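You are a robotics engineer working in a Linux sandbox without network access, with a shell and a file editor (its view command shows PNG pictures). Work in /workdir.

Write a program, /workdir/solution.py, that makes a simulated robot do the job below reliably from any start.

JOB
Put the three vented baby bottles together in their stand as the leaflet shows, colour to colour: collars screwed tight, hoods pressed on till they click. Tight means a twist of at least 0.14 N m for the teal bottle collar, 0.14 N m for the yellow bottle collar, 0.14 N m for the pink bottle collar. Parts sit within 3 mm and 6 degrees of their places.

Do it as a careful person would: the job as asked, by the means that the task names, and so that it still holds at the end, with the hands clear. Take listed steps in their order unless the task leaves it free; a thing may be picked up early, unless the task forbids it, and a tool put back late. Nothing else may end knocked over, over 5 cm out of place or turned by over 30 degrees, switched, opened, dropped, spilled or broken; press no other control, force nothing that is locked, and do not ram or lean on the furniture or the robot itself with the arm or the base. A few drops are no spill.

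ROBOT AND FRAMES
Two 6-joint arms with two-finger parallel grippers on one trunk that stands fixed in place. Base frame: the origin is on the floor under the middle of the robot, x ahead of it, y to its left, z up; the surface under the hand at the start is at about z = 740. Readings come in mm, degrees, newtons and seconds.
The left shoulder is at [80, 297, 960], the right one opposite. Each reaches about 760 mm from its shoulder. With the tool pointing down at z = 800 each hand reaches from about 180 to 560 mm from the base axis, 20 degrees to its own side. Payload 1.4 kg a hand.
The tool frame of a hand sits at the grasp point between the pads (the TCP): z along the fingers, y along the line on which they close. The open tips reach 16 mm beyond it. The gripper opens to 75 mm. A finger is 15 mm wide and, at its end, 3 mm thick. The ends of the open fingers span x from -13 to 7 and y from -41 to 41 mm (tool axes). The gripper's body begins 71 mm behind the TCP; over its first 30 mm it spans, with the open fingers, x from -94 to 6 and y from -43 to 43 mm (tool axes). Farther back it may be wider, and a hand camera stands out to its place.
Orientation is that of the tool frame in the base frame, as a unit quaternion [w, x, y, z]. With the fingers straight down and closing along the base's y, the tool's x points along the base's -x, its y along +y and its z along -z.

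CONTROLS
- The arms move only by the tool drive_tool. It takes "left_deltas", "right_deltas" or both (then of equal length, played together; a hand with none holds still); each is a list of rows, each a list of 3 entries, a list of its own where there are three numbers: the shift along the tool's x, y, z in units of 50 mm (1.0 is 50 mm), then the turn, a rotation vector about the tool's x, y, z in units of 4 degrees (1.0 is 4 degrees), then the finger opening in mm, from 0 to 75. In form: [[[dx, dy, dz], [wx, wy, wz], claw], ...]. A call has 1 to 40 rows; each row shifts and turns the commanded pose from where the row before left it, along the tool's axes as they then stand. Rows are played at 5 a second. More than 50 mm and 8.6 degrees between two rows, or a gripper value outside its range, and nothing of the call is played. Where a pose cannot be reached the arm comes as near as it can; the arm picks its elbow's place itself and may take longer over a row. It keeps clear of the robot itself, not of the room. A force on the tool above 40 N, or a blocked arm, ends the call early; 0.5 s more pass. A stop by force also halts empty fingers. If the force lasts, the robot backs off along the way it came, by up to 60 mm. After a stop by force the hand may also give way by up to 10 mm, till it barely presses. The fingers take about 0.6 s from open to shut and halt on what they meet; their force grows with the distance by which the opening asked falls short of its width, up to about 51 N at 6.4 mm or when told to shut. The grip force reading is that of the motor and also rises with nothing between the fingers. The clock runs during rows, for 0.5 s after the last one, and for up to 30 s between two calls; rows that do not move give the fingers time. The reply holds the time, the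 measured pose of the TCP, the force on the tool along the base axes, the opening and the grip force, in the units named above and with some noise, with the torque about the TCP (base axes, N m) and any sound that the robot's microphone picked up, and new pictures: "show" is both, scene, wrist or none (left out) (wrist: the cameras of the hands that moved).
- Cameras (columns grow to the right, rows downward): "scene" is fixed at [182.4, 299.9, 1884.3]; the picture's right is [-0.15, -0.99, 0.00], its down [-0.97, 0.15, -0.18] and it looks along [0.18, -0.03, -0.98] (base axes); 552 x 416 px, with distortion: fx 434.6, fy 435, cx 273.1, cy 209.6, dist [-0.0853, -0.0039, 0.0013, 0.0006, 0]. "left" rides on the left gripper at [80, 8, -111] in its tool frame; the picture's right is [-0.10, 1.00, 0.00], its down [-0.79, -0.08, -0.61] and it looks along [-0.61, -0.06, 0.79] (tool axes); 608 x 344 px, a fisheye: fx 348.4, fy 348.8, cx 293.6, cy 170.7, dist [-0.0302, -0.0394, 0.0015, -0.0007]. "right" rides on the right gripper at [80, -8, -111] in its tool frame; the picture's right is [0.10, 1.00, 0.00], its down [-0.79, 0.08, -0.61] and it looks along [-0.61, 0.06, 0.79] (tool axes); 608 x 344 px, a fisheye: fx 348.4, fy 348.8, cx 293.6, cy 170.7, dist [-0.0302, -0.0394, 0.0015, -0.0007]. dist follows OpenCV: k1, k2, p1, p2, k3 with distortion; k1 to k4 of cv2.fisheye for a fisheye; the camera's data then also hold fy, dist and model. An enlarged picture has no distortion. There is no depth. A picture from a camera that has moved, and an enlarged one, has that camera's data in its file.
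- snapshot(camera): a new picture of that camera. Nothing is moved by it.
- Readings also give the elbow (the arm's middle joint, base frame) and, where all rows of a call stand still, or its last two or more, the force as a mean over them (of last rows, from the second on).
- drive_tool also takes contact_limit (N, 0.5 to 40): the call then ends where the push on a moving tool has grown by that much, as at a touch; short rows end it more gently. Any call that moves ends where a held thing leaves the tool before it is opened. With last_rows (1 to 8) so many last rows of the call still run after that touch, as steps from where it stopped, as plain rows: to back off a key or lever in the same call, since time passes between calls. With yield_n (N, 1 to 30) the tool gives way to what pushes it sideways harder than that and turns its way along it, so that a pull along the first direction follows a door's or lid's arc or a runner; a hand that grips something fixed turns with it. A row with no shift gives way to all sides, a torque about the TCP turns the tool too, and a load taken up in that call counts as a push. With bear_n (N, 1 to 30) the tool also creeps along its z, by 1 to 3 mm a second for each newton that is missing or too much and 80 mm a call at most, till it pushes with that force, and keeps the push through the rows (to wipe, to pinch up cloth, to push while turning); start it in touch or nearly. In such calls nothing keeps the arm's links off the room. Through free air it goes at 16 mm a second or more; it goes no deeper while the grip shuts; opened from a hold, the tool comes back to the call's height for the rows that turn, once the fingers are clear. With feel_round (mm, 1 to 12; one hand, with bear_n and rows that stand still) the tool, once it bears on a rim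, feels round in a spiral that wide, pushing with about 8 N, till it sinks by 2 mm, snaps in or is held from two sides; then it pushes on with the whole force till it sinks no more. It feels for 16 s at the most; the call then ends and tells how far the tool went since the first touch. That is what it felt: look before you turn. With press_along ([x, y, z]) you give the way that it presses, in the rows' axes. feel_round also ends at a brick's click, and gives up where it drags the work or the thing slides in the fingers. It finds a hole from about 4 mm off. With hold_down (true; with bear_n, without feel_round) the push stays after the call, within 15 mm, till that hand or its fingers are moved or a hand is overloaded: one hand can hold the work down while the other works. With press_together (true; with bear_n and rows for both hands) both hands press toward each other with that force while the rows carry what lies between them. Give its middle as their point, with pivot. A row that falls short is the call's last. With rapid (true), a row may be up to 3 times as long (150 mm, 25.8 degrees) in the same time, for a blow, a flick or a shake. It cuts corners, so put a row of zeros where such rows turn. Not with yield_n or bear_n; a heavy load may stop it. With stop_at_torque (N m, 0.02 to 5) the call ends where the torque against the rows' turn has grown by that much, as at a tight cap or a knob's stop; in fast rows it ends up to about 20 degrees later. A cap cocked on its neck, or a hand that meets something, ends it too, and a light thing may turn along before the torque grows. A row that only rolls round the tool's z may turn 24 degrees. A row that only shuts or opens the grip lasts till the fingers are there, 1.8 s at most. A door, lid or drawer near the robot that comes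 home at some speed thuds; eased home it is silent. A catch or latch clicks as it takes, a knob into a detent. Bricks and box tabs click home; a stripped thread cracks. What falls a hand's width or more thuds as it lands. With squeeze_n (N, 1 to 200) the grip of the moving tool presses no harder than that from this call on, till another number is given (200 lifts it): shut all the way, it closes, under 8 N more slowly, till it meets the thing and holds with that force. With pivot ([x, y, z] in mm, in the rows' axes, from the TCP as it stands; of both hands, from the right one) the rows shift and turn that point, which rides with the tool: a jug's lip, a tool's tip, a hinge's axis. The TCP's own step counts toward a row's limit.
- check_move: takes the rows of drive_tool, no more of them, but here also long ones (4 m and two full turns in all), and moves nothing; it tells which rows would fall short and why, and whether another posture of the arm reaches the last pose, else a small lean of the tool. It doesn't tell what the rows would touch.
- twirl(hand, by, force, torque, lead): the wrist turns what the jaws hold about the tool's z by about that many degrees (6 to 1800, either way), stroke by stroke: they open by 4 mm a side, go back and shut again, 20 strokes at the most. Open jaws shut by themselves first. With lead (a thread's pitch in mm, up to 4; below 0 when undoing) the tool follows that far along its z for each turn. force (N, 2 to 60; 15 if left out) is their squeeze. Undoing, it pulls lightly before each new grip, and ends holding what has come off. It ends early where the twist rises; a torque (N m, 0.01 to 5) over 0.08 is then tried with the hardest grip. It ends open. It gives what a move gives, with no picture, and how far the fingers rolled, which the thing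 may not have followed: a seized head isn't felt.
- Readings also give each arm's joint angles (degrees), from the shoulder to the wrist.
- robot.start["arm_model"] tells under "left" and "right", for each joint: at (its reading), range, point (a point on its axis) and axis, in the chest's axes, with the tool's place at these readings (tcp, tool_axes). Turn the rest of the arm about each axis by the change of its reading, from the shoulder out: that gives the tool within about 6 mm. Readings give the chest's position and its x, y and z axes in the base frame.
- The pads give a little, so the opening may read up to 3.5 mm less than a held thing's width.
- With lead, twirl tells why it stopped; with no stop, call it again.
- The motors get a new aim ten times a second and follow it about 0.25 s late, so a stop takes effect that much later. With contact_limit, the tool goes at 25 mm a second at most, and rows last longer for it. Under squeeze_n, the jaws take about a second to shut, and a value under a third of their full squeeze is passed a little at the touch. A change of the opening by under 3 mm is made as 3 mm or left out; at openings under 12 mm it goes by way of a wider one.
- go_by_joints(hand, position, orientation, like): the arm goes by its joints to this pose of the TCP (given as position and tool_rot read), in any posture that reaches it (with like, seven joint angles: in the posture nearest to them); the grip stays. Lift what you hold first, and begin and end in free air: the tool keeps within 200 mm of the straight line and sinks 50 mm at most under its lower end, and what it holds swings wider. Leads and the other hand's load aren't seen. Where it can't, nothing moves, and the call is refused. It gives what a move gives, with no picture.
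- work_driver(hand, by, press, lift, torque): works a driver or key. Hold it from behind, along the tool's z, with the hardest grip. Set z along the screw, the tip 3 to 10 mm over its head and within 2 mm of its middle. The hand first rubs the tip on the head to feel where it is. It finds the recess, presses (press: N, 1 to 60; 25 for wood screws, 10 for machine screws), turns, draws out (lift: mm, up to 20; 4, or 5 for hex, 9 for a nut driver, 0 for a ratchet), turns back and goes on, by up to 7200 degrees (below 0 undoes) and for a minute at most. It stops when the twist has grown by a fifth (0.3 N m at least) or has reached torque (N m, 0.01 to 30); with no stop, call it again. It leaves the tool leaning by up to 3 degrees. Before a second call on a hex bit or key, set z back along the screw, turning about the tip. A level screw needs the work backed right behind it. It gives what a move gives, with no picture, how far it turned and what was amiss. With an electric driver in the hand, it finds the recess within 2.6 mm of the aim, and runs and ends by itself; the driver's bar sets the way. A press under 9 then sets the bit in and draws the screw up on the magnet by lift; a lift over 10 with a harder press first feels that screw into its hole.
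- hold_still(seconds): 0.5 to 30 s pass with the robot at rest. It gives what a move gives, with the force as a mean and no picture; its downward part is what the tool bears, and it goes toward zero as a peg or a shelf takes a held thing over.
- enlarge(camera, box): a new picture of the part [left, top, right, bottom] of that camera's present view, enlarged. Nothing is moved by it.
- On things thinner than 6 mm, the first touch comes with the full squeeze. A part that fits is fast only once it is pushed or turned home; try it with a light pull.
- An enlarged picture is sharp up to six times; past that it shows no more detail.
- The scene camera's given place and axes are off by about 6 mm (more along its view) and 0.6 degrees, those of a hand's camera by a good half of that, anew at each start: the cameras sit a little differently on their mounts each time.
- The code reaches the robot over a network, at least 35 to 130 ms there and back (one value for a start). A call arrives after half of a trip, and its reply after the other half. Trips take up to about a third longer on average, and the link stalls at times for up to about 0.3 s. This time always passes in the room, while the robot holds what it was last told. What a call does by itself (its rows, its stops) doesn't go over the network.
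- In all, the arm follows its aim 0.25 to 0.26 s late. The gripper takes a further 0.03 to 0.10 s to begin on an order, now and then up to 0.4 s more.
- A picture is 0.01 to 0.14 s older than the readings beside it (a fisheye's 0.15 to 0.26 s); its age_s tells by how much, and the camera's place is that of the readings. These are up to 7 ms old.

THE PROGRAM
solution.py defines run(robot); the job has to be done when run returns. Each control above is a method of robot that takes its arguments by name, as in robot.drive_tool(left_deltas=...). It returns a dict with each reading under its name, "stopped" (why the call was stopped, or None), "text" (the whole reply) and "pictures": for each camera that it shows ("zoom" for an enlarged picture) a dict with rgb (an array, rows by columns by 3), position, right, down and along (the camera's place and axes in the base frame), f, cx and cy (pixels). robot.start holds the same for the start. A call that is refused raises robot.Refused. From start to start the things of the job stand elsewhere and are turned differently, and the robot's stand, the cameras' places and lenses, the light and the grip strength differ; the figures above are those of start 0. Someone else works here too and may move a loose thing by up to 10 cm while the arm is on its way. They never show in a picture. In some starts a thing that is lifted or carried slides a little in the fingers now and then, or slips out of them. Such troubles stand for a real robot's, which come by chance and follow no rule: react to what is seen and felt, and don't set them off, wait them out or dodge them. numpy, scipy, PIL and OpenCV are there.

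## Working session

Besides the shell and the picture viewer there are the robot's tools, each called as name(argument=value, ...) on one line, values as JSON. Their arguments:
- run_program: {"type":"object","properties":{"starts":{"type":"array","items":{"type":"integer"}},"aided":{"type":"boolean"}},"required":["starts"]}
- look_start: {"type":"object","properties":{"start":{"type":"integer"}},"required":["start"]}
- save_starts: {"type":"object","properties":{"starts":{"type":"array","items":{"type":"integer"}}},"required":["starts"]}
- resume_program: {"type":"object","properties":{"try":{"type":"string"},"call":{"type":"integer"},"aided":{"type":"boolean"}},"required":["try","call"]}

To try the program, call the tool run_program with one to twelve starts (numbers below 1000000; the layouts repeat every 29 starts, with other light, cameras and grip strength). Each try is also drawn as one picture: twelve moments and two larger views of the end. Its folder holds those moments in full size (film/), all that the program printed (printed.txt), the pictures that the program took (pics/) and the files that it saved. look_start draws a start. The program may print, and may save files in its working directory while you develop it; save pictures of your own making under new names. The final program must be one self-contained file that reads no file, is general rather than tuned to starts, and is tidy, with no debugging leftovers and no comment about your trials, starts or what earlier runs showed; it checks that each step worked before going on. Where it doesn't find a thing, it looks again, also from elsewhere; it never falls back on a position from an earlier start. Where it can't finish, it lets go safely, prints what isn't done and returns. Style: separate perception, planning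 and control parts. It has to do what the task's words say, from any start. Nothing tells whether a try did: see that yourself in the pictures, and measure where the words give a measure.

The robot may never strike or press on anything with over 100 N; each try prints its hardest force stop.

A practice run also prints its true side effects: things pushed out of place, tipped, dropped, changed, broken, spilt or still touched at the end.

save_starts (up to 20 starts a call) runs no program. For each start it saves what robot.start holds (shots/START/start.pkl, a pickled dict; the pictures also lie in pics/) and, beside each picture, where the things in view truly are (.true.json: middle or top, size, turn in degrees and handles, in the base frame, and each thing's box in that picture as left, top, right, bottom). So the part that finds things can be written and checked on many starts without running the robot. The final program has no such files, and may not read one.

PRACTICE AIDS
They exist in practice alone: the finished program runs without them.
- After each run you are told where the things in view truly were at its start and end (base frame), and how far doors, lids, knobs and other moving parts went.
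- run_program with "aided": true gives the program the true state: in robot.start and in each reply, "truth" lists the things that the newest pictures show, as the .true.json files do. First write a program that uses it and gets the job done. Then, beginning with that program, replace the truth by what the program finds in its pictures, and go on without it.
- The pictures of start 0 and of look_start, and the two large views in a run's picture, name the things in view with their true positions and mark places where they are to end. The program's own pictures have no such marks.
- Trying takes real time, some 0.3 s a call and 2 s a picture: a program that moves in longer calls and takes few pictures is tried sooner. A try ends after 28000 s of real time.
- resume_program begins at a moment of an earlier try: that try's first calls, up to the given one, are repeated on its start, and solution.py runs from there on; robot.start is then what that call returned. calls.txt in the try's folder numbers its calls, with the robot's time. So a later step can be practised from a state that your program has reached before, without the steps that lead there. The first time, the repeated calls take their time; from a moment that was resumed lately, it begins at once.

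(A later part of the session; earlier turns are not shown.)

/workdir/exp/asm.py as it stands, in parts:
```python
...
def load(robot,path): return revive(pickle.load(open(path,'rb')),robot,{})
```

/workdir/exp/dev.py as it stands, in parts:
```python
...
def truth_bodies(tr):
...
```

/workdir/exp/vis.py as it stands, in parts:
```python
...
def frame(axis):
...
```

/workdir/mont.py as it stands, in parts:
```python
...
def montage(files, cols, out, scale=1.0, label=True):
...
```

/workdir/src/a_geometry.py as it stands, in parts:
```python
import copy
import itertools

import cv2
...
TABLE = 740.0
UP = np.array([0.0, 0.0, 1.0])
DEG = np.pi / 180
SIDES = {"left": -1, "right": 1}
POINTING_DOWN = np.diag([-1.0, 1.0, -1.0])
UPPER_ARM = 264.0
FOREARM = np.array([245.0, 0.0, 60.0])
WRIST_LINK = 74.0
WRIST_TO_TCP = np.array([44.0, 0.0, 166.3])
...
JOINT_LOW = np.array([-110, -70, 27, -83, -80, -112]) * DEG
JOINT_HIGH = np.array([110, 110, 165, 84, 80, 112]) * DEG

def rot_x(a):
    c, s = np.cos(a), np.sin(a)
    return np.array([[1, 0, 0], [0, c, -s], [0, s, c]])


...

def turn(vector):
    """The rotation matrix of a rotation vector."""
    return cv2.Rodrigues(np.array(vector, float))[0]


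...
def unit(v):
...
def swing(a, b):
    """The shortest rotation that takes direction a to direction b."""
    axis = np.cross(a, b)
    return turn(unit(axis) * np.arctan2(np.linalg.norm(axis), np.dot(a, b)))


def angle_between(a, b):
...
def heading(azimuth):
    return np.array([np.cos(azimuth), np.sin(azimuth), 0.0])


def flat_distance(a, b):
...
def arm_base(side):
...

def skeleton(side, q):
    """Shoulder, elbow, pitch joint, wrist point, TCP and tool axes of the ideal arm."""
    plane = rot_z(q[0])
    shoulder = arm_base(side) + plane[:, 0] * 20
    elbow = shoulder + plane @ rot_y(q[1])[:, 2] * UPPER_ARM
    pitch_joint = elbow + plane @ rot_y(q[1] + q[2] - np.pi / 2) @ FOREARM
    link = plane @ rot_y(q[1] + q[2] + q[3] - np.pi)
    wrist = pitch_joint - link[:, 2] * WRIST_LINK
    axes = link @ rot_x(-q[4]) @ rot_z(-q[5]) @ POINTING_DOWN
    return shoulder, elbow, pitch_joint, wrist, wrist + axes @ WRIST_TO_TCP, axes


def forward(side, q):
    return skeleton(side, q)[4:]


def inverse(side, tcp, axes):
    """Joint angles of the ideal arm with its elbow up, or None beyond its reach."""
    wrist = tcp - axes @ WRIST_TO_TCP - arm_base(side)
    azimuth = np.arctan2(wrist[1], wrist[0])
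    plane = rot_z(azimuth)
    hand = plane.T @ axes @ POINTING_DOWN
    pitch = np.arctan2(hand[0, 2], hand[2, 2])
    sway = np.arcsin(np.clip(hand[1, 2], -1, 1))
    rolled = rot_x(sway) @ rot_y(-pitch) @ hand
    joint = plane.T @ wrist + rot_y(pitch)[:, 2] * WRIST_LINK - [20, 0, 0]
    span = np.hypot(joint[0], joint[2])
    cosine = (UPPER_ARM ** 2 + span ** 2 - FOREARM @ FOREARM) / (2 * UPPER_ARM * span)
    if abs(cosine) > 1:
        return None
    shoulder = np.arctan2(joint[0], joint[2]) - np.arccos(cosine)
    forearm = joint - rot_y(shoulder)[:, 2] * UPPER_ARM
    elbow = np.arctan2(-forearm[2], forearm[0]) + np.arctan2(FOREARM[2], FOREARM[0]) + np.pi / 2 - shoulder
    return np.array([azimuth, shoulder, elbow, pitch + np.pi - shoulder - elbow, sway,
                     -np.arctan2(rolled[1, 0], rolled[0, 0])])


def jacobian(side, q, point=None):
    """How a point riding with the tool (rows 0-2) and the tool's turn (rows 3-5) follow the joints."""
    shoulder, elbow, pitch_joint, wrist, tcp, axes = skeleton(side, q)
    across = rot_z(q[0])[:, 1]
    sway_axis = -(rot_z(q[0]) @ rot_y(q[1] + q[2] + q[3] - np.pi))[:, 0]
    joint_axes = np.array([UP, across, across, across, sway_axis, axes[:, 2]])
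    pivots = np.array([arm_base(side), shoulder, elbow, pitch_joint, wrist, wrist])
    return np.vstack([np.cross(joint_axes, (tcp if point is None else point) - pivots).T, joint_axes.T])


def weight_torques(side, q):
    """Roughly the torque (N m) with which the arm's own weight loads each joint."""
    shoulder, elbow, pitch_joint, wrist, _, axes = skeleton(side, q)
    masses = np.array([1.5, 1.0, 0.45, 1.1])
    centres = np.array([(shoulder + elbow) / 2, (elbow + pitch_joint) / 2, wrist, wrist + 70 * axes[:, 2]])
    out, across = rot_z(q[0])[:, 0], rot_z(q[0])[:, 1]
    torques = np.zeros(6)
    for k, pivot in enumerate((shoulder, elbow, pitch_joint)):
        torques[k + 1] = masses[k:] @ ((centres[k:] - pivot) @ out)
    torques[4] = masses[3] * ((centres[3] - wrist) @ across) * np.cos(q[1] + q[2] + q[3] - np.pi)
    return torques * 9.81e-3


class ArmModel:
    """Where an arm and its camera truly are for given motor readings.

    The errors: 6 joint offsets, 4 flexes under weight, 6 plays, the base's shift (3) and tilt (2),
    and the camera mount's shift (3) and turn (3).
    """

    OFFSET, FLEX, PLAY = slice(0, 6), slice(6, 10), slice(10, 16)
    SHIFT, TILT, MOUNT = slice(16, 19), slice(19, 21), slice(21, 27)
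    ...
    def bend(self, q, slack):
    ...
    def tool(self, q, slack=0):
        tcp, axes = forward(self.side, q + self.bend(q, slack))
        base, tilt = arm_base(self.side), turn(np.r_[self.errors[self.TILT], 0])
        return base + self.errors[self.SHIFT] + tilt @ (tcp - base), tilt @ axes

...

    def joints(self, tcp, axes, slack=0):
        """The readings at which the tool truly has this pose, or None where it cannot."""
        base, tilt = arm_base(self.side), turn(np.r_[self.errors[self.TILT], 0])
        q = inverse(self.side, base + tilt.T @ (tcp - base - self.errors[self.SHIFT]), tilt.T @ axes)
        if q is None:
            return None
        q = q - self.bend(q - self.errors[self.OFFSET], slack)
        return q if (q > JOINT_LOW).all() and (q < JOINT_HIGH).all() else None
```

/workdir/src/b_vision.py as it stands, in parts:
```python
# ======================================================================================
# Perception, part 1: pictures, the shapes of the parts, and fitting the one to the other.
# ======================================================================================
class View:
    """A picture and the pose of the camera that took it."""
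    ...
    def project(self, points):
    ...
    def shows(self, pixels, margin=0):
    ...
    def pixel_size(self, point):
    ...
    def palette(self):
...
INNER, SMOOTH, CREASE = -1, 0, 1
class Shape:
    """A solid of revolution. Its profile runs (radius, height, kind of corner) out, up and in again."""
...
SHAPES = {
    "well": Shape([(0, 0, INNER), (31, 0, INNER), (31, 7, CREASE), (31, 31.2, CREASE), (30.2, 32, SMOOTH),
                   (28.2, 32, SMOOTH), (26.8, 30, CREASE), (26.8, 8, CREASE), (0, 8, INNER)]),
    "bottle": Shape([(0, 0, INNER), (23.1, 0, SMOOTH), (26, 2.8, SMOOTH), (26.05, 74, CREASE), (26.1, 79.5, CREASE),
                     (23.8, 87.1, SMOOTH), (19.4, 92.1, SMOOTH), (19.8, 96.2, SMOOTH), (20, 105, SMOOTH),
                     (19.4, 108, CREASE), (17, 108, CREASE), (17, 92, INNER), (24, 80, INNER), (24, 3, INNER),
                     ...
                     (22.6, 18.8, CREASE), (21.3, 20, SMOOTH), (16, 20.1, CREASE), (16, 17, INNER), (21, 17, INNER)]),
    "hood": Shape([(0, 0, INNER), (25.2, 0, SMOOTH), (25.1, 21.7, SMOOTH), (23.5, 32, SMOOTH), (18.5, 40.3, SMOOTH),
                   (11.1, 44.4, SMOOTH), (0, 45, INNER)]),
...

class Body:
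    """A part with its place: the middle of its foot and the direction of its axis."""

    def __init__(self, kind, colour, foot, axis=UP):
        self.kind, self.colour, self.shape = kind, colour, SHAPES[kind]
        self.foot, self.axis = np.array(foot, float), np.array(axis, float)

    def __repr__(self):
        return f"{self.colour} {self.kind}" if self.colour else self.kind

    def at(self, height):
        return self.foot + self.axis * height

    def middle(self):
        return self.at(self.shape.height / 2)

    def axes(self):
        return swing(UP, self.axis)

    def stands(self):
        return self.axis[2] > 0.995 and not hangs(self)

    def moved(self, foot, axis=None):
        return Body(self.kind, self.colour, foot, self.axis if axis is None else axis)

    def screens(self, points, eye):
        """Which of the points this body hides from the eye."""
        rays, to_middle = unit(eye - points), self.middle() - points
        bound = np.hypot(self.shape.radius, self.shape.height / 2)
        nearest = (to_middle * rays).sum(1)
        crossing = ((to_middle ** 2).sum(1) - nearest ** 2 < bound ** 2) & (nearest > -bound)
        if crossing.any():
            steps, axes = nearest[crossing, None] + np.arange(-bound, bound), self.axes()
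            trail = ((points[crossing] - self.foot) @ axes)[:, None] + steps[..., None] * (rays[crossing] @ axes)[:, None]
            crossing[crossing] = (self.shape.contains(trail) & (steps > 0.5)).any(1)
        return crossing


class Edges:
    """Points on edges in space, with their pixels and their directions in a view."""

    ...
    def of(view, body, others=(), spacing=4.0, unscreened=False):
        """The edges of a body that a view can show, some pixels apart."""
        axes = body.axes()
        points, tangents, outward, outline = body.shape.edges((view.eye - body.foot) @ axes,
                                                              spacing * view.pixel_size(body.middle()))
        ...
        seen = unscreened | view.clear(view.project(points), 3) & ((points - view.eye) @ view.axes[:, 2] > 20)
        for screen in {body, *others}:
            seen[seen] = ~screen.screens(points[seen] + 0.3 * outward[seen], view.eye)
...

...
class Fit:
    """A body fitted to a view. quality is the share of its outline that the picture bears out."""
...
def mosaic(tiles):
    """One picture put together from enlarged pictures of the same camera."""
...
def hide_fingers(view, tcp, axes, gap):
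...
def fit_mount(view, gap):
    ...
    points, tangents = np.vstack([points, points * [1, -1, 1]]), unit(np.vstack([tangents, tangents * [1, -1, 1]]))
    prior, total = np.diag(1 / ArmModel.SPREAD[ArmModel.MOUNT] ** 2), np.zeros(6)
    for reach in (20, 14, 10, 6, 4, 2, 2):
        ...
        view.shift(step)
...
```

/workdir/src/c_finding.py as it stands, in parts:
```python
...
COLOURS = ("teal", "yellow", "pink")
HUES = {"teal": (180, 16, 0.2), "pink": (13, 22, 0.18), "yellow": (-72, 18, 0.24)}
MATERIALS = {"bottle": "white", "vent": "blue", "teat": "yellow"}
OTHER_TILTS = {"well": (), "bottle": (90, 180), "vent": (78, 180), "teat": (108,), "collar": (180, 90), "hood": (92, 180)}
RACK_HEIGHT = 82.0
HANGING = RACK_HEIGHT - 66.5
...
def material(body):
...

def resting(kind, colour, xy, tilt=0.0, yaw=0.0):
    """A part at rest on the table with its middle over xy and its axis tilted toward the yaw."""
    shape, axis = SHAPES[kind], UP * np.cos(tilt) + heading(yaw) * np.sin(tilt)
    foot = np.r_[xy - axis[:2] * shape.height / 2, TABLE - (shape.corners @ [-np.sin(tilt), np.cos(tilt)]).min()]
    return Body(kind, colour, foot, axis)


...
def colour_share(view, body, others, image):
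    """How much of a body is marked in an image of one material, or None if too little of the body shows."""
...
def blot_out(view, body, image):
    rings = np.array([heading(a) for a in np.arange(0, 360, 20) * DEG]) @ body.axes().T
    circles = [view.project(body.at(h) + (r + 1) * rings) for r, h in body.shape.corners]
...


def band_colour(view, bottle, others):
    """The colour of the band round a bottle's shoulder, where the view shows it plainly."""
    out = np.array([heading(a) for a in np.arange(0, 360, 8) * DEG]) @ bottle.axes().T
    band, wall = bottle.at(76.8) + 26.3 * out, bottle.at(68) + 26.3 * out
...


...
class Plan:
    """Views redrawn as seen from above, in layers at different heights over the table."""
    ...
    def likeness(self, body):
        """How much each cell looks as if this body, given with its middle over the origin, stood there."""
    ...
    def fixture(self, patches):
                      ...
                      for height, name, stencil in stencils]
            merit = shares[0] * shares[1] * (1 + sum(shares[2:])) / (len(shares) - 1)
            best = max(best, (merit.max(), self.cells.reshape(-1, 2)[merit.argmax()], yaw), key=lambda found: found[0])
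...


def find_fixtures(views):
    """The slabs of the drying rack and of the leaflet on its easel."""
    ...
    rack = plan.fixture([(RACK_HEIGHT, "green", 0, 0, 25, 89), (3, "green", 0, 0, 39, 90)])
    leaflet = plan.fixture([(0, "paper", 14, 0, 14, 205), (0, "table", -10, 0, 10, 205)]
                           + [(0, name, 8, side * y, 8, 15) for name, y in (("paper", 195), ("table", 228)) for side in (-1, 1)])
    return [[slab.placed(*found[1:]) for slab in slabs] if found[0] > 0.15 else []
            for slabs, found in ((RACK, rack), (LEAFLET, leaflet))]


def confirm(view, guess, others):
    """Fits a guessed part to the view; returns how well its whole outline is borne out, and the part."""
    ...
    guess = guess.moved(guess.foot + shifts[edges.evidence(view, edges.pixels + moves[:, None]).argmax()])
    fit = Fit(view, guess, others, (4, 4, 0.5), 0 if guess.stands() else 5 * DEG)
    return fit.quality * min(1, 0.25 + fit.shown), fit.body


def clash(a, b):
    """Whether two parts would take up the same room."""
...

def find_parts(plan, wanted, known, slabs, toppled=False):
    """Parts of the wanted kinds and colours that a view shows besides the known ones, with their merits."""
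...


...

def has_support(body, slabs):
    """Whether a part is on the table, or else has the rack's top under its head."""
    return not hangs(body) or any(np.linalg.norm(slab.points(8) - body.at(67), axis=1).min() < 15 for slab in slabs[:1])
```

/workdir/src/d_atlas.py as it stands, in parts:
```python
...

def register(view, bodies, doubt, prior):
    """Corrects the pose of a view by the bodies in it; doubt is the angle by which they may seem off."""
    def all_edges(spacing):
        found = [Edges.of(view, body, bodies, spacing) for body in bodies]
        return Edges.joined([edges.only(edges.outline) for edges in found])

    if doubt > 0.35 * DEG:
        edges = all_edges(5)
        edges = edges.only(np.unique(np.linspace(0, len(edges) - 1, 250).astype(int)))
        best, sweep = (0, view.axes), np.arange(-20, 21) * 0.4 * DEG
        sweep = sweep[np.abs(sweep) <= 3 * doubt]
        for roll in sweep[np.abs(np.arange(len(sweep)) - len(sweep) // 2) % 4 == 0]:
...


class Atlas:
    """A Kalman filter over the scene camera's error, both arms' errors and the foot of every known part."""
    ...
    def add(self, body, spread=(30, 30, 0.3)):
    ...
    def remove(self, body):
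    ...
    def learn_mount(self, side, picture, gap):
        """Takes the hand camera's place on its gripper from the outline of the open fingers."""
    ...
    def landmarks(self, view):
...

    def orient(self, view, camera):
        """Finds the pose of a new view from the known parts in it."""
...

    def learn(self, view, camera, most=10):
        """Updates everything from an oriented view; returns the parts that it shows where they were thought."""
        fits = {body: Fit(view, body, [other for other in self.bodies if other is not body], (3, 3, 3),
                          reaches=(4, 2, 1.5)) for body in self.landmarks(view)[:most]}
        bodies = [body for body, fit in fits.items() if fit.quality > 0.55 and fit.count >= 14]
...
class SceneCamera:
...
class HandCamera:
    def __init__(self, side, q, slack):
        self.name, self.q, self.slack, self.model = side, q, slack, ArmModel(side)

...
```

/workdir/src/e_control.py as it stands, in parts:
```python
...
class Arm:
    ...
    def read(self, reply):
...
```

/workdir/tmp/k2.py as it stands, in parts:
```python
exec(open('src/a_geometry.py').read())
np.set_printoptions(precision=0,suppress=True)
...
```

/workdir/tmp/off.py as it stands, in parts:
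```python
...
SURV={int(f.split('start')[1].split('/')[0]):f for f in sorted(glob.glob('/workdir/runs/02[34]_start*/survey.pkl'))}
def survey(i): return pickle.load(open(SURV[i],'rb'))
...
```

```bash
cd /workdir && python3 - <<'EOF'
s=open('/workdir/src/c_finding.py').read()
s=s.replace('''[(0, "paper", 14, 0, 14, 205), (0, "table", -10, 0, 10, 205)]
                           + [''','''[(0, "paper", 14, 0, 14, 205), (0, "table", -10, 0, 10, 205), (120, "paper", 66, 0, 20, 205)]
                           + [''')
s=s.replace("merit = shares[0] * shares[1] * (1 + sum(shares[2:])) / (len(shares) - 1)","merit = np.prod(shares[:3], axis=0) * (1 + sum(shares[3:])) / (1 + len(shares[3:]))")
s=s.replace("if found[0] > 0.15 else","if found[0] > 0.08 else")
open('/workdir/src/c_finding.py','w').write(s)
EOF
cat > tmp/t7.py <<'EOF'
exec(open('/workdir/tmp/off.py').read())
P=pickle.load(open('/workdir/tmp/poses.pkl','rb')); ims=[]
def views(i):
    D=survey(i); V=[]
    for k,pic in enumerate([mosaic(D['scene'])]+[w['pic'] for w in D['wrist']]):
        v=View(pic); v.eye,v.axes,h=P[i][k]; V.append(v)
        if h is not None: v.hidden=h.astype(np.float32)
    return D,V
def crop(v,b,others=(),size=240,r=None):
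    u=v.project(b.middle()); r=r or int(70/v.pixel_size(b.middle())); s=size/(2*r+1); im=cv2.resize(cv2.getRectSubPix(v.rgb,(2*r+1,2*r+1),tuple(map(float,u))),(size,size),interpolation=cv2.INTER_CUBIC)[...,::-1].copy()
    for p in Edges.of(v,b,others).pixels: cv2.circle(im,tuple(np.round(((p-u+r+.5)*s-.5)*16).astype(int)),12,(0,0,255),-1,cv2.LINE_AA,4)
    return im
if __name__=='__main__':
  for i,xy,ks in ((11,(515,578),(0,1,2)),(5,(500,525),(0,1,5)),(5,(669,-212),(0,6,9)),(14,(518,366),(0,2)),(10,(607,292),(0,1,5)),(6,(460,233),(0,2))):
    D,V=views(i); b=min(truth_bodies(list(D['truth'].values())),key=lambda b:flat_distance(b.foot,xy)); rack,leaf=find_fixtures(V); print(i,leaf[1].frame[0])
    for k in ks:
        m,f=confirm(V[k],b,rack+leaf); F=Fit(V[k],f,rack+leaf); pl=Plan([V[k]],b.foot,30); lk=pl.likeness(b.moved(b.foot*[0,0,1])).max()
        print('  ',k,b,'merit %.2f q %.2f shown %.2f like %.2f'%(m,F.quality,F.shown,lk),colour_share(V[k],f,rack+leaf,V[k].palette().maps[material(b)]),f.foot-b.foot,has_support(f,rack)); ims.append(crop(V[k],f,rack+leaf))
  montage(ims,8,'/workdir/tmp/m.png')
EOF
python3 tmp/t7.py
```

```text
11 [767.71  42.54 742.  ]
   0 vent merit 0.78 q 0.78 shown 1.00 like 0.78 0.9172297120094299 [ 1.74 -1.35  0.05] True
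   1 vent merit 0.70 q 0.78 shown 0.66 like 0.66 0.6814708113670349 [1.53 0.4  0.05] True
   2 vent merit 0.73 q 0.75 shown 0.81 like 0.69 0.6649760603904724 [-2.26  1.58  0.01] True
5 [665.93  90.27 742.  ]
   0 vent merit 0.71 q 0.76 shown 0.70 like 0.76 0.9944876432418823 [ 0.81 -4.56  0.27] True
   1 vent merit 0.69 q 0.69 shown 0.81 like 0.68 0.7069723010063171 [ 1.16 -4.15  0.34] True
   5 vent merit 0.00 q 0.00 shown 0.00 like 0.04 None [0. 0. 0.] True
5 [665.93  90.27 742.  ]
   0 teat merit 0.90 q 0.91 shown 1.00 like 0.84 1.0 [0.01 0.31 0.02] True
   6 teat merit 0.92 q 0.92 shown 1.00 like 0.81 0.9707633256912231 [-0.07  0.14  0.05] True
   9 teat merit 0.88 q 0.88 shown 1.00 like 0.82 0.9970976710319519 [-1.26 -0.71  0.04] True
14 [726. 132. 742.]
   0 vent merit 0.90 q 0.90 shown 0.79 like 0.78 1.0 [ 3.19 -0.42  0.02] True
   2 vent merit 0.00 q 0.00 shown 0.00 like 0.00 None [0. 0. 0.] True
10 [779.36  44.21 742.  ]
   0 vent merit 0.73 q 0.85 shown 0.60 like 0.74 0.9791666865348816 [ 0.06 -0.    0.02] True
   1 vent merit 0.51 q 0.51 shown 1.00 like 0.75 0.6488702893257141 [ 0.25 -0.3   0.02] True
   5 vent merit 0.48 q 0.43 shown 0.77 like 0.72 0.5483338236808777 [-2.31  0.64 -0.02] True
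6 [727.86 142.02 742.  ]
   0 pink bottle merit 0.89 q 0.89 shown 1.00 like 0.68 0.9574922323226929 [ 0.4   0.29 -0.05] True
   2 pink bottle merit 0.83 q 0.87 shown 1.00 like 0.60 0.9668132662773132 [ 0.43  0.16 -0.23] True
```

View /workdir/tmp/m.png

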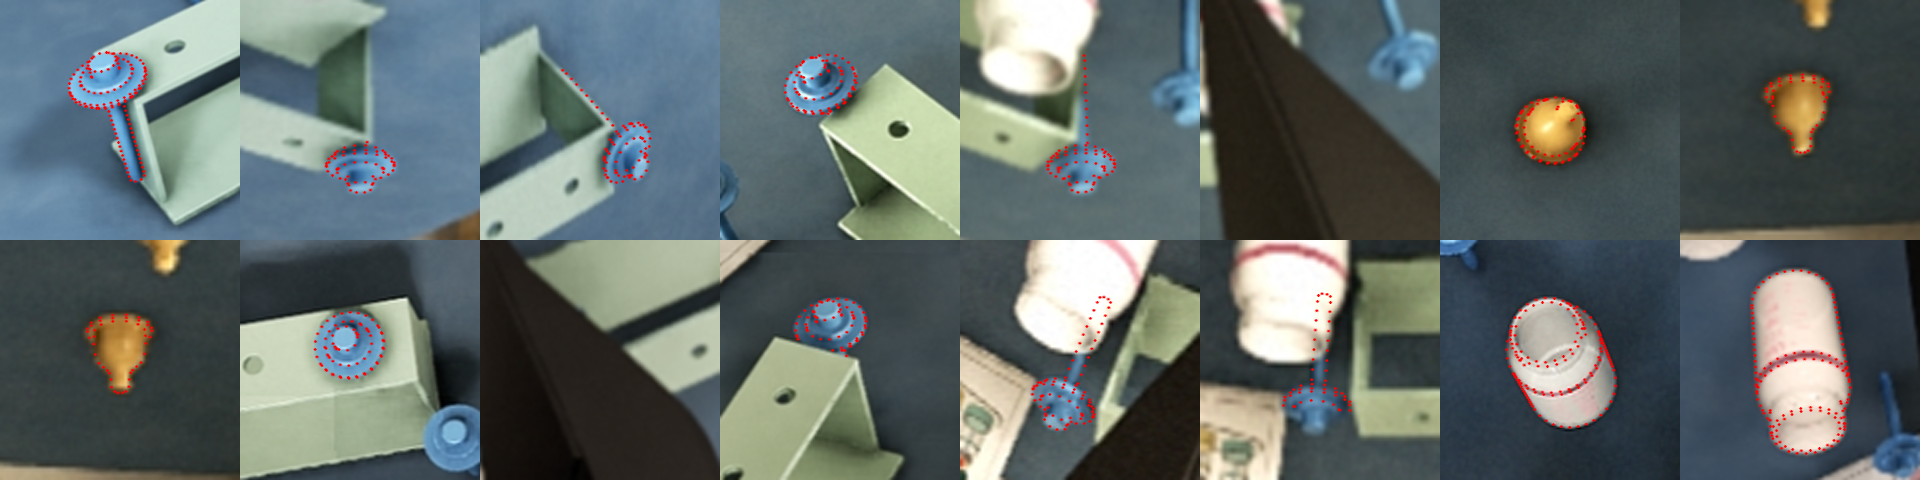

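```bash
cd /workdir && python3 - <<'EOF'
s=open('src/a_geometry.py').read()
a=s.index("def rot_x"); b=s.index("def turn(")
s=s[:a]+'''def rot(axis, angle):
    """Rotation matrices about one of the three axes, for an angle or an array of angles."""
    i, j = (axis + 1) % 3, (axis + 2) % 3
    matrix = np.zeros(np.shape(angle) + (3, 3))
    matrix[..., axis, axis] = 1
    matrix[..., i, i] = matrix[..., j, j] = np.cos(angle)
    matrix[..., j, i] = np.sin(angle)
    matrix[..., i, j] = -matrix[..., j, i]
    return matrix


rot_x, rot_y, rot_z = (functools.partial(rot, axis) for axis in range(3))


'''+s[b:]
s=s.replace("import copy\n","import copy\nimport functools\n")
s=s.replace('''    return np.array([np.cos(azimuth), np.sin(azimuth), 0.0])''','''    return rot_z(azimuth)[..., 0]''')
a=s.index("def skeleton"); b=s.index("def jacobian")
s=s[:a]+'''def skeleton(side, q):
    """Shoulder, elbow, pitch joint, wrist point, TCP and tool axes of the ideal arm."""
    q = np.moveaxis(q, -1, 0)
    plane = rot_z(q[0])
    shoulder = arm_base(side) + plane[..., 0] * 20
    elbow = shoulder + (plane @ rot_y(q[1]))[..., 2] * UPPER_ARM
    pitch_joint = elbow + plane @ rot_y(q[1] + q[2] - np.pi / 2) @ FOREARM
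    link = plane @ rot_y(q[1] + q[2] + q[3] - np.pi)
    wrist = pitch_joint - link[..., 2] * WRIST_LINK
    axes = link @ rot_x(-q[4]) @ rot_z(-q[5]) @ POINTING_DOWN
    return shoulder, elbow, pitch_joint, wrist, wrist + axes @ WRIST_TO_TCP, axes


def forward(side, q):
    return skeleton(side, q)[4:]


def inverse(side, tcp, axes):
    """Joint angles of the ideal arm with its elbow up; not a number beyond its reach."""
    wrist = tcp - axes @ WRIST_TO_TCP - arm_base(side)
    azimuth = np.arctan2(wrist[..., 1], wrist[..., 0])
    hand = rot_z(-azimuth) @ axes @ POINTING_DOWN
    pitch, sway = np.arctan2(hand[..., 0, 2], hand[..., 2, 2]), np.arcsin(np.clip(hand[..., 1, 2], -1, 1))
    rolled = rot_x(sway) @ rot_y(-pitch) @ hand
    out = np.hypot(wrist[..., 0], wrist[..., 1]) + np.sin(pitch) * WRIST_LINK - 20
    up = wrist[..., 2] + np.cos(pitch) * WRIST_LINK
    cosine = (UPPER_ARM ** 2 + out ** 2 + up ** 2 - FOREARM @ FOREARM) / (2 * UPPER_ARM * np.hypot(out, up))
    shoulder = np.arctan2(out, up) - np.arccos(np.where(np.abs(cosine) < 1, cosine, np.nan))
    forearm = np.arctan2(np.cos(shoulder) * UPPER_ARM - up, out - np.sin(shoulder) * UPPER_ARM)
    elbow = forearm + np.arctan2(FOREARM[2], FOREARM[0]) + np.pi / 2 - shoulder
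    return np.stack([azimuth, shoulder, elbow, pitch + np.pi - shoulder - elbow, sway,
                     -np.arctan2(rolled[..., 1, 0], rolled[..., 0, 0])], -1)


def freedom(q):
    """How far the joint nearest to one of its limits is from it; negative where there are no such angles."""
    return np.nan_to_num(np.minimum(q - JOINT_LOW, JOINT_HIGH - q).min(-1), nan=-1)


'''+s[b:]
a=s.index("def weight_torques"); b=s.index("class ArmModel")
s=s[:a]+'''def weight_torques(side, q):
    """Roughly the torque (N m) with which the arm's own weight loads each joint."""
    shoulder, elbow, pitch_joint, wrist, _, axes = skeleton(side, q)
    masses = np.array([1.5, 1.0, 0.45, 1.1])
    centres = np.stack([(shoulder + elbow) / 2, (elbow + pitch_joint) / 2, wrist, wrist + 70 * axes[..., 2]], -2)
    plane, torques = rot_z(q[..., 0]), np.zeros(q.shape)
    for k, pivot in enumerate((shoulder, elbow, pitch_joint)):
        torques[..., k + 1] = ((centres[..., k:, :] - pivot[..., None, :]) @ plane)[..., 0] @ masses[k:]
    torques[..., 4] = -70 * masses[3] * np.sin(q[..., 4]) * np.cos(q[..., 1:4].sum(-1) - np.pi)
    return torques * 9.81e-3


'''+s[b:]
s=s.replace("return base + self.errors[self.SHIFT] + tilt @ (tcp - base), tilt @ axes","return base + self.errors[self.SHIFT] + (tcp - base) @ tilt.T, tilt @ axes")
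a=s.index("    def joints(self")
s=s[:a]+'''    def joints(self, tcp, axes, slack=0):
        """The readings at which the tool truly has this pose."""
        base, tilt = arm_base(self.side), turn(np.r_[self.errors[self.TILT], 0])
        q = inverse(self.side, base + (tcp - base - self.errors[self.SHIFT]) @ tilt, tilt.T @ axes)
        return q - self.bend(q - self.errors[self.OFFSET], slack)
'''
import numpy as np
old={}; exec(open('src/a_geometry.py').read(),old); new={}; exec(s,new)
q=np.random.default_rng(0).uniform([-1,-.3,1,0,-1,-1],[1,.8,2,1,1,1],(5,6))
print(np.abs(new['weight_torques']('left',q)-[old['weight_torques']('left',x) for x in q]).max(), np.abs(new['inverse']('right',*new['forward']('right',q))-q).max(), np.abs(new['forward']('left',q)[0]-[old['forward']('left',x)[0] for x in q]).max())
m=new['ArmModel']('left'); print(np.abs(m.joints(*m.tool(q))-q).max())
open('src/a_geometry.py','w').write(s)

s=open('src/b_vision.py').read()
s=s.replace('''    "hood": Shape([(0, 0, INNER), (25.2''','''    "capped": Shape([(0, 0, INNER), (23.1, 0, SMOOTH), (26, 2.8, SMOOTH), (26.05, 74, CREASE), (26.1, 79.5, CREASE),
                     (23.8, 87.1, SMOOTH), (19.4, 92.1, SMOOTH), (19.8, 96, SMOOTH), (24.6, 96, CREASE),
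                     (24.6, 109.8, CREASE), (22.6, 109.8, SMOOTH), (22.6, 114.8, CREASE), (21.3, 116, SMOOTH),
                     (15.3, 116, CREASE), (15.4, 122, SMOOTH), (13.7, 129.1, SMOOTH), (8, 135.2, SMOOTH),
                     (5, 139.9, SMOOTH), (5.7, 145.7, SMOOTH), (3.5, 149.8, SMOOTH), (0, 150, INNER)]),
    "hood": Shape([(0, 0, INNER), (25.2''')
a=s.index("class Body:"); b=s.index("    def screens(self, points, eye):")
s=s[:a]+'''class Body:
    """A part with its place: the middle of its foot and the direction of its axis.

    A well also has a stack: the parts that are in it, placed relative to its foot.
    """

    def __init__(self, kind, colour, foot, axis=UP, stack=()):
        self.kind, self.colour, self.shape, self.stack = kind, colour, SHAPES[kind], stack
        self.foot, self.axis = np.array(foot, float), np.array(axis, float)

    def __repr__(self):
        return f"{self.colour} {self.kind}" if self.colour else self.kind

    def at(self, height):
        return self.foot + self.axis * height

    def middle(self):
        return self.at(self.shape.height / 2)

    def axes(self):
        return swing(UP, self.axis)

    def moved(self, foot, axis=None):
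        return Body(self.kind, self.colour, foot, self.axis if axis is None else axis, self.stack)

    def carried(self, origin, axes):
        """This body, given in a frame, in the coordinates in which that frame is given."""
        return self.moved(origin + axes @ self.foot, axes @ self.axis)

    def within(self, origin, axes):
        return self.moved((self.foot - origin) @ axes, self.axis @ axes)

    def contents(self):
        return [part.moved(self.foot + part.foot) for part in self.stack]

    def points(self, spacing):
        """Points all over the surface."""
        outer = self.shape.corners[self.shape.kinds != INNER]
        profile = np.vstack([np.linspace(a, b, int(np.linalg.norm(b - a) / spacing) + 1, endpoint=False)
                             for a, b in zip(outer, outer[1:])] + [outer[-1:]])
        out = heading(np.linspace(0, 2 * np.pi, int(2 * np.pi * self.shape.radius / spacing), endpoint=False))
        return self.foot + (profile[:, :1, None] * out + profile[:, 1:, None] * UP).reshape(-1, 3) @ self.axes().T

'''+s[b:]
s=s.replace("for screen in {body, *others}:","for screen in (body, *body.contents(), *others):")
s=s.replace('''    axis = np.cross(a, b)
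''','''    axis = np.cross(a, b)
''')
s=s.replace("0 if guess.stands() else","0 if stands(guess) else")
open('src/b_vision.py','w').write(s)
s=open('src/a_geometry.py').read()
s=s.replace('''    axis = np.cross(a, b)
    return turn(unit(axis) * np.arctan2(np.linalg.norm(axis), np.dot(a, b)))''','''    return turn(unit(np.cross(a, b) + [1e-9, 0, 0]) * angle_between(a, b))''')
open('src/a_geometry.py','w').write(s)

s=open('src/c_finding.py').read()
s=s.replace("0 if guess.stands() else","0 if stands(guess) else")
s=s.replace('''MATERIALS = {"bottle": "white", "vent"''','''MATERIALS = {"bottle": "white", "capped": "white", "vent"''')
s=s.replace('''OTHER_TILTS = {"well": (), "bottle": (90, 180), "vent": (78, 180), "teat": (108,), "collar": (180, 90), "hood": (92, 180)}''','''OTHER_TILTS = {"well": (), "bottle": (90, 180), "capped": (90,), "vent": (78, 180), "teat": (108,),
               "collar": (90, 180), "hood": (92, 180)}''')
s=s.replace('''def resting(kind, colour, xy, tilt=0.0, yaw=0.0):
    """A part at rest on the table with its middle over xy and its axis tilted toward the yaw."""
    shape, axis = SHAPES[kind], UP * np.cos(tilt) + heading(yaw) * np.sin(tilt)
    foot = np.r_[xy - axis[:2] * shape.height / 2, TABLE - (shape.corners @ [-np.sin(tilt), np.cos(tilt)]).min()]
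    return Body(kind, colour, foot, axis)
''','''def resting(part, xy, tilt=0.0, yaw=0.0):
    """A part at rest on the table with its middle over xy and its axis tilted toward the yaw."""
    axis, lowest = UP * np.cos(tilt) + heading(yaw) * np.sin(tilt), part.shape.corners @ [-np.sin(tilt), np.cos(tilt)]
    return part.moved(np.r_[xy - axis[:2] * part.shape.height / 2, TABLE - lowest.min()], axis)


def stands(body):
    return abs(body.axis[2]) > 0.999 and not hangs(body)


def hangs(body):
    return body.kind == "vent" and body.axis[2] > 0.9 and body.foot[2] > TABLE + 8
''')
a=s.index("def find_parts")
s=s[:a]+'''def has_support(body, slabs):
    """Whether a part is on the table, or else has the rack's top under its head."""
    return not hangs(body) or any(np.linalg.norm(slab.points(4) - body.at(67), axis=1).min() < 19 for slab in slabs[:1])


def likely_places(plan, part, toppled):
    """Ways in which a part could be at rest, in the order in which the colours speak for them."""
    models = [resting(part, (0, 0))]
    if part.kind == "vent":
        models.append(models[0].moved(models[0].foot + HANGING * UP))
    if toppled:
        models += [resting(part, (0, 0), tilt * DEG, yaw * DEG) for tilt in OTHER_TILTS[part.kind]
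                   for yaw in (range(0, 360, 15) if tilt < 180 else [0])]
    guesses = []
    for model in models:
        merit = cv2.GaussianBlur(plan.likeness(model), (0, 0), 0.7)
        peaks = (merit == cv2.dilate(merit, np.ones((9, 9)))) & (merit > 0.25)
        guesses += [(m, model.moved(model.foot + [*xy, 0])) for m, xy in zip(merit[peaks], plan.cells[peaks])]
    return [guess for _, guess in sorted(guesses, key=lambda pair: -pair[0])]


def find_parts(plan, wanted, known, slabs, toppled=False):
    """Parts like the wanted ones that a view shows besides the known ones, with their merits."""
    view, maps, found, parts = plan.views[0], plan.maps[0], [], {}
    for body in known:
        blot_out(view, body, maps[material(body)])
    for part in wanted:
        guesses = (guess for guess in likely_places(plan, part, toppled)
                   if has_support(guess, slabs) and not any(clash(guess, body) for body in known))
        count = 40 if toppled else 6 if part.colour else 16
        found += [confirm(view, guess, known + slabs) for guess in itertools.islice(guesses, count)]
    for merit, body in sorted(found, key=lambda pair: -pair[0] - 0.1 * hangs(pair[1])):
        if merit > 0.62 and not any(clash(body, other) for other in (*parts, *known)):
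            if (colour_share(view, body, [*parts, *known, *slabs], maps[material(body)]) or 0) > 0.55:
                parts[body] = merit
                blot_out(view, body, maps[material(body)])
    return parts
'''
s=s.replace("out = np.array([heading(a) for a in np.arange(0, 360, 8) * DEG]) @","out = heading(np.arange(0, 360, 8) * DEG) @").replace("rings = np.array([heading(a) for a in np.arange(0, 360, 20) * DEG]) @","rings = heading(np.arange(0, 360, 20) * DEG) @")
open('src/c_finding.py','w').write(s)

s=open('src/d_atlas.py').read()
s=s.replace("def register(view, bodies, doubt, prior):","def register(view, bodies, screens, doubt, prior):")
s=s.replace("found = [Edges.of(view, body, bodies, spacing) for body in bodies]","found = [Edges.of(view, body, besides(screens, body), spacing) for body in bodies]")
s=s.replace("def register(",'''def besides(things, *excluded):
    return [thing for thing in things if thing not in excluded]


def register(''')
s=s.replace("        edges = all_edges(5)\n","        edges = all_edges(5)\n        if len(edges) < 10:\n            return\n")
s=s.replace("def orient(self, view, camera):","def orient(self, view, camera, screens):").replace("register(view, bodies, doubt,","register(view, bodies, screens, doubt,")
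s=s.replace("def learn(self, view, camera, most=10):","def learn(self, view, camera, screens, most):")
s=s.replace('''Fit(view, body, [other for other in self.bodies if other is not body], (3, 3, 3),
                          reaches=(4, 2, 1.5)) for body in self.landmarks(view)[:most]}''','''Fit(view, body, besides(screens, body), reaches=(4, 2, 1.5))
                for body in self.landmarks(view)[:most]}''')
open('src/d_atlas.py','w').write(s)
EOF
mv src/e_control.py old/e_control_v1.py
cat > src/e_eyes.py <<'EOF'


# ======================================================================================
# Perception, part 4: taking pictures and keeping track of every part.
# ======================================================================================

INVENTORY = [Body(kind, colour, np.zeros(3)) for kind in ("well", "collar", "hood") for colour in COLOURS] \
    + [Body(kind, None, np.zeros(3)) for kind in ("bottle", "vent", "teat")]


class Eyes:
    """Knows what is where: the loose parts and wells (in the atlas), what the wells hold, and the fixtures."""

    def __init__(self, robot, arms, atlas):
        self.robot, self.arms, self.atlas = robot, arms, atlas
        self.stacks = {colour: [] for colour in COLOURS}
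        self.slabs, self.merits, self.scene_pose = [], {}, None

    def known(self, kind, colour=None):
        """The loose parts or wells of a kind, the surest first."""
        bodies = [body for body in self.atlas.bodies if body.kind == kind and colour in (None, body.colour)]
        return sorted(bodies, key=lambda body: -self.merits[body])

    def well(self, colour):
        return next(iter(self.known("well", colour)), None)

    def held(self):
        return [arm.held.carried(*arm.pose()) for arm in self.arms.values() if arm.held]

    def stacked(self):
        return [part for well in self.known("well") for part in well.contents()]

    def things(self):
        return self.atlas.bodies + self.stacked() + self.slabs

    def note(self, body, merit=1.0, spread=(30, 30, 0.3)):
        if body.kind == "well":
            body.stack = self.stacks[body.colour]
        self.atlas.add(body, spread)
        self.merits[body] = merit

    def forget(self, body):
        if body in self.merits:
            self.atlas.remove(body)
            del self.merits[body]

    def missing(self):
        """Patterns of the parts whose place isn't known."""
        present = self.atlas.bodies + [part for stack in self.stacks.values() for part in stack] + self.held()
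        lacking = []
        for part in INVENTORY:
            count = sum(body.kind.replace("capped", "bottle") == part.kind and part.colour in (None, body.colour)
                        for body in present)
            if count < (1 if part.colour else 3):
                lacking.append(part.moved(part.foot))
                lacking[-1].stack = self.stacks[part.colour] if part.kind == "well" else ()
        return lacking

    def scene_view(self):
        """The scene camera's picture of the table, put together from enlarged tiles."""
        whole = View(self.robot.start["pictures"]["scene"])
        corners = whole.project(list(itertools.product((150, 480, 820), (-550, 100, 750), (TABLE, TABLE + 120))))
        low, high = np.maximum(corners.min(0), 0), np.minimum(corners.max(0), whole.size)
        cuts = [np.linspace(a, b, int((b - a) / 220) + 2) for a, b in zip(low, high)]
        boxes = [np.clip([left - 8, top - 8, right + 8, bottom + 8], 0, np.tile(whole.size, 2))
                 for left, right in zip(cuts[0], cuts[0][1:]) for top, bottom in zip(cuts[1], cuts[1][1:])]
        view = View(mosaic([self.robot.enlarge(camera="scene", box=box.astype(int).tolist())["pictures"]["zoom"]
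                            for box in boxes]))
        return view, SceneCamera(view)

    def hand_view(self, arm, calibrate=False):
        picture = self.robot.snapshot(camera=arm.side)["pictures"][arm.side]
        if calibrate:
            self.atlas.learn_mount(arm.side, picture, arm.gap)
        return View(picture), HandCamera(arm, arm.q, arm.slack)

    def look(self, arm=None, wanted=None, toppled=False, calibrate=False):
        """Takes a picture with a hand's camera or the scene's and brings the knowledge up to date by it."""
        view, camera = self.hand_view(arm, calibrate) if arm else self.scene_view()
        view.eye, view.axes = camera.pose(self.atlas.state[Atlas.COLUMNS[camera.name]])
        if arm:
            hide_fingers(view, *arm.pose(), arm.gap)
        self.atlas.orient(view, camera, self.things() + self.held())
        confirmed = self.review(view, camera, 10 if arm and not wanted else 30)
        self.discover(view, camera, confirmed, wanted or self.missing(), toppled)
        return view

    def review(self, view, camera, most):
        """Learns from the parts that are where they were, and forgets those where the bare table shows."""
        screens = self.things() + self.held()
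        confirmed = self.atlas.learn(view, camera, screens, most)
        for body in self.atlas.landmarks(view):
            others = besides(screens, body)
            if body in confirmed:
                self.merits[body] += 1
                if body.kind == "bottle":
                    body.colour = band_colour(view, body, others) or body.colour
            elif view.pixel_size(body.foot) < 2 and (colour_share(view, body, others, view.palette().maps["table"]) or 0) > 0.7:
                self.forget(body)
        return confirmed

    def discover(self, view, camera, confirmed, wanted, toppled):
        """Searches a view for parts; a find replaces a part of its kind that wasn't confirmed in that spot."""
        if not wanted:
            return
        doubtful = [body for body in self.atlas.landmarks(view) if body not in confirmed]
        known = besides(self.atlas.bodies, *doubtful) + self.stacked() + self.held()
        found = find_parts(Plan([view]), wanted, known, self.slabs, toppled)
        for body, merit in found.items():
            rivals = [other for other in doubtful if other in self.merits and material(other) == material(body)
                      and overlap_in(view, body, other)]
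            if all(self.merits[rival] < 2.5 for rival in rivals) and not any(
                    clash(body, other) for other in besides(self.atlas.bodies, *rivals)):
                for rival in rivals:
                    self.forget(rival)
                if body.kind == "bottle":
                    body.colour = band_colour(view, body, known + besides(found, body))
                self.note(body, merit, (30, 30, 0.3 if stands(body) else 2))
        self.atlas.learn(view, camera, self.things() + self.held(), among=list(found))

    def locate(self, view, guess, others, sway=0.0):
        """A close measurement of a part that is about where it is thought to be, or None if it isn't there."""
        _, guess = confirm(view, guess, others)
        fit = Fit(view, guess, others, (3, 3, 1.2), sway)
        return fit.body if fit.quality > 0.5 and fit.count >= 25 else None
EOF
python3 - <<'EOF'
s=open('/workdir/src/d_atlas.py').read()
s=s.replace("def learn(self, view, camera, screens, most):","def learn(self, view, camera, screens, most=None, among=None):")
s=s.replace("for body in self.landmarks(view)[:most]}","for body in self.landmarks(view)[:most] if among is None or body in among}")
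s=s.replace('''    def __init__(self, side, q, slack):
        self.name, self.q, self.slack, self.model = side, q, slack, ArmModel(side)''','''    def __init__(self, side, q, slack):
        self.name, self.q, self.slack, self.model = side, q, slack, ArmModel(side)''')
open('/workdir/src/d_atlas.py','w').write(s)
s=open('/workdir/src/e_eyes.py').read()
s=s.replace("HandCamera(arm, arm.q","HandCamera(arm.side, arm.q").replace("self.slabs, self.merits, self.scene_pose = [], {}, None","self.slabs, self.merits = [], {}")
open('/workdir/src/e_eyes.py','w').write(s)
s=open('/workdir/src/c_finding.py').read()
s=s.replace("def has_support",'''def overlap_in(view, a, b):
    """Whether two parts would cover much the same pixels of a view."""
    heads = [view.project(body.at(75) if body.kind == "vent" else body.middle()) for body in (a, b)]
    return np.linalg.norm(heads[0] - heads[1]) * view.pixel_size(a.foot) < max(a.shape.radius, b.shape.radius)


def has_support''')
open('/workdir/src/c_finding.py','w').write(s)
EOF
sed -i "s/\[a-d\]_\*/[a-g]_*/" tmp/off.py
cat > tmp/t8.py <<'EOF'
exec(open('/workdir/tmp/off.py').read())
class FakeArm:
    held=None
    def __init__(s,side,model): s.side,s.model=side,model
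    def pose(s): return s.model.tool(s.q,s.slack)
class FakeRobot:
    def snapshot(s,camera): return {'pictures':{camera:s.pic}}
def replay(i,verbose=True):
    D=survey(i); at=Atlas(); arms={s:FakeArm(s,at.models[s]) for s in SIDES}; R=FakeRobot(); E=Eyes(R,arms,at); t0=time.time()
    def sv(): v=View(mosaic(D['scene'])); return v,SceneCamera(v)
    E.scene_view=sv; V=[E.look(wanted=INVENTORY)]; n=[len(at.bodies)]; E.slabs=sum(find_fixtures(V),[])
    for w in D['wrist']:
        A=arms[w['side']]; A.q,A.slack,A.gap,R.pic=w['q'],w['slack'],w['gap'],w['pic']; V.append(E.look(A,INVENTORY,calibrate=True)); n.append(len(at.bodies))
    E.slabs=sum(find_fixtures(V),[]); T=truth_bodies(list(D['truth'].values())); pairs=[(b,min(T,key=lambda t:np.linalg.norm(t.middle()-b.middle())+50*(t.kind!=b.kind))) for b in at.bodies]
    d=np.array([b.middle()-t.middle() for b,t in pairs]); A=np.array([[1,*t.foot[:2]] for b,t in pairs]); good=np.linalg.norm(d-np.median(d,0),axis=1)<10; r=d-A@np.linalg.lstsq(A[good],d[good],rcond=None)[0]
    if verbose: print(i,n,'%.0fs'%(time.time()-t0),'shift',np.median(d,0),'res',np.abs(r[good]).max(0),'missing',E.missing(),'odd',[(b,t,round(E.merits[b],1),x.round()) for (b,t),x in zip(pairs,r) if np.linalg.norm(x)>3 or b.colour!=t.colour or b.kind!=t.kind],'low',sorted(round(m,1) for m in E.merits.values())[:3],len(E.slabs))
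    return E
if __name__=='__main__':
    for i in sorted(SURV): replay(i)
EOF
python3 tmp/t8.py
```

```text
1.7763568394002505e-15 3.552713678800501e-15 0.0
0.0001567588556287136
0 [17, 18, 18, 18, 18, 18, 18, 18, 18, 18] 18s shift [-1.43  5.64  0.04] res [0.71 0.68 0.56] missing [] odd [] low [1.0, 3.9, 4.8] 6
2 [18, 18, 18, 18, 18, 18, 18, 18, 18, 18] 20s shift [  1.35 -11.77   0.04] res [0.85 0.47 0.47] missing [] odd [] low [0.9, 3.8, 4.8] 6
3 [18, 18, 18, 18, 18, 18, 18, 18, 18, 18] 20s shift [-7.5   5.69  0.07] res [0.85 0.6  0.43] missing [] odd [] low [3.8, 4.0, 4.8] 6
5 [16, 17, 18, 18, 18, 18, 18, 18, 18, 18] 18s shift [-1.71  0.31  0.06] res [0.64 0.6  0.4 ] missing [] odd [] low [np.float64(1.9), 3.8, 3.8] 6
6 [18, 18, 18, 18, 18, 18, 18, 18, 18, 18] 18s shift [-1.26  8.21 -0.02] res [0.9  0.44 0.45] missing [] odd [] low [4.8, 4.8, 4.8] 6
10 [10, 11, 14, 17, 17, 17, 18, 18, 18, 18] 20s shift [-0.09  5.63  0.05] res [1.26 0.57 0.23] missing [vent] odd [(teat, vent, 1.6, array([188., 364.,   5.]))] low [1.6, 2.8, 3.0] 6
11 [3, 5, 12, 17, 17, 17, 18, 18, 18, 18] 18s shift [ 5.5  -3.42  0.12] res [1.69 0.78 0.37] missing [] odd [] low [np.float64(1.7), 2.8, np.float64(2.9)] 6
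14 [17, 17, 18, 18, 18, 18, 18, 18, 18, 18] 18s shift [3.1  0.54 0.05] res [0.92 1.26 0.78] missing [] odd [] low [2.9, 3.7, 3.8] 6
17 [15, 17, 18, 18, 18, 18, 18, 18, 18, 18] 20s shift [11.37 -3.89  0.15] res [0.37 0.76 0.53] missing [] odd [] low [3.7, 3.8, 3.9] 6
```

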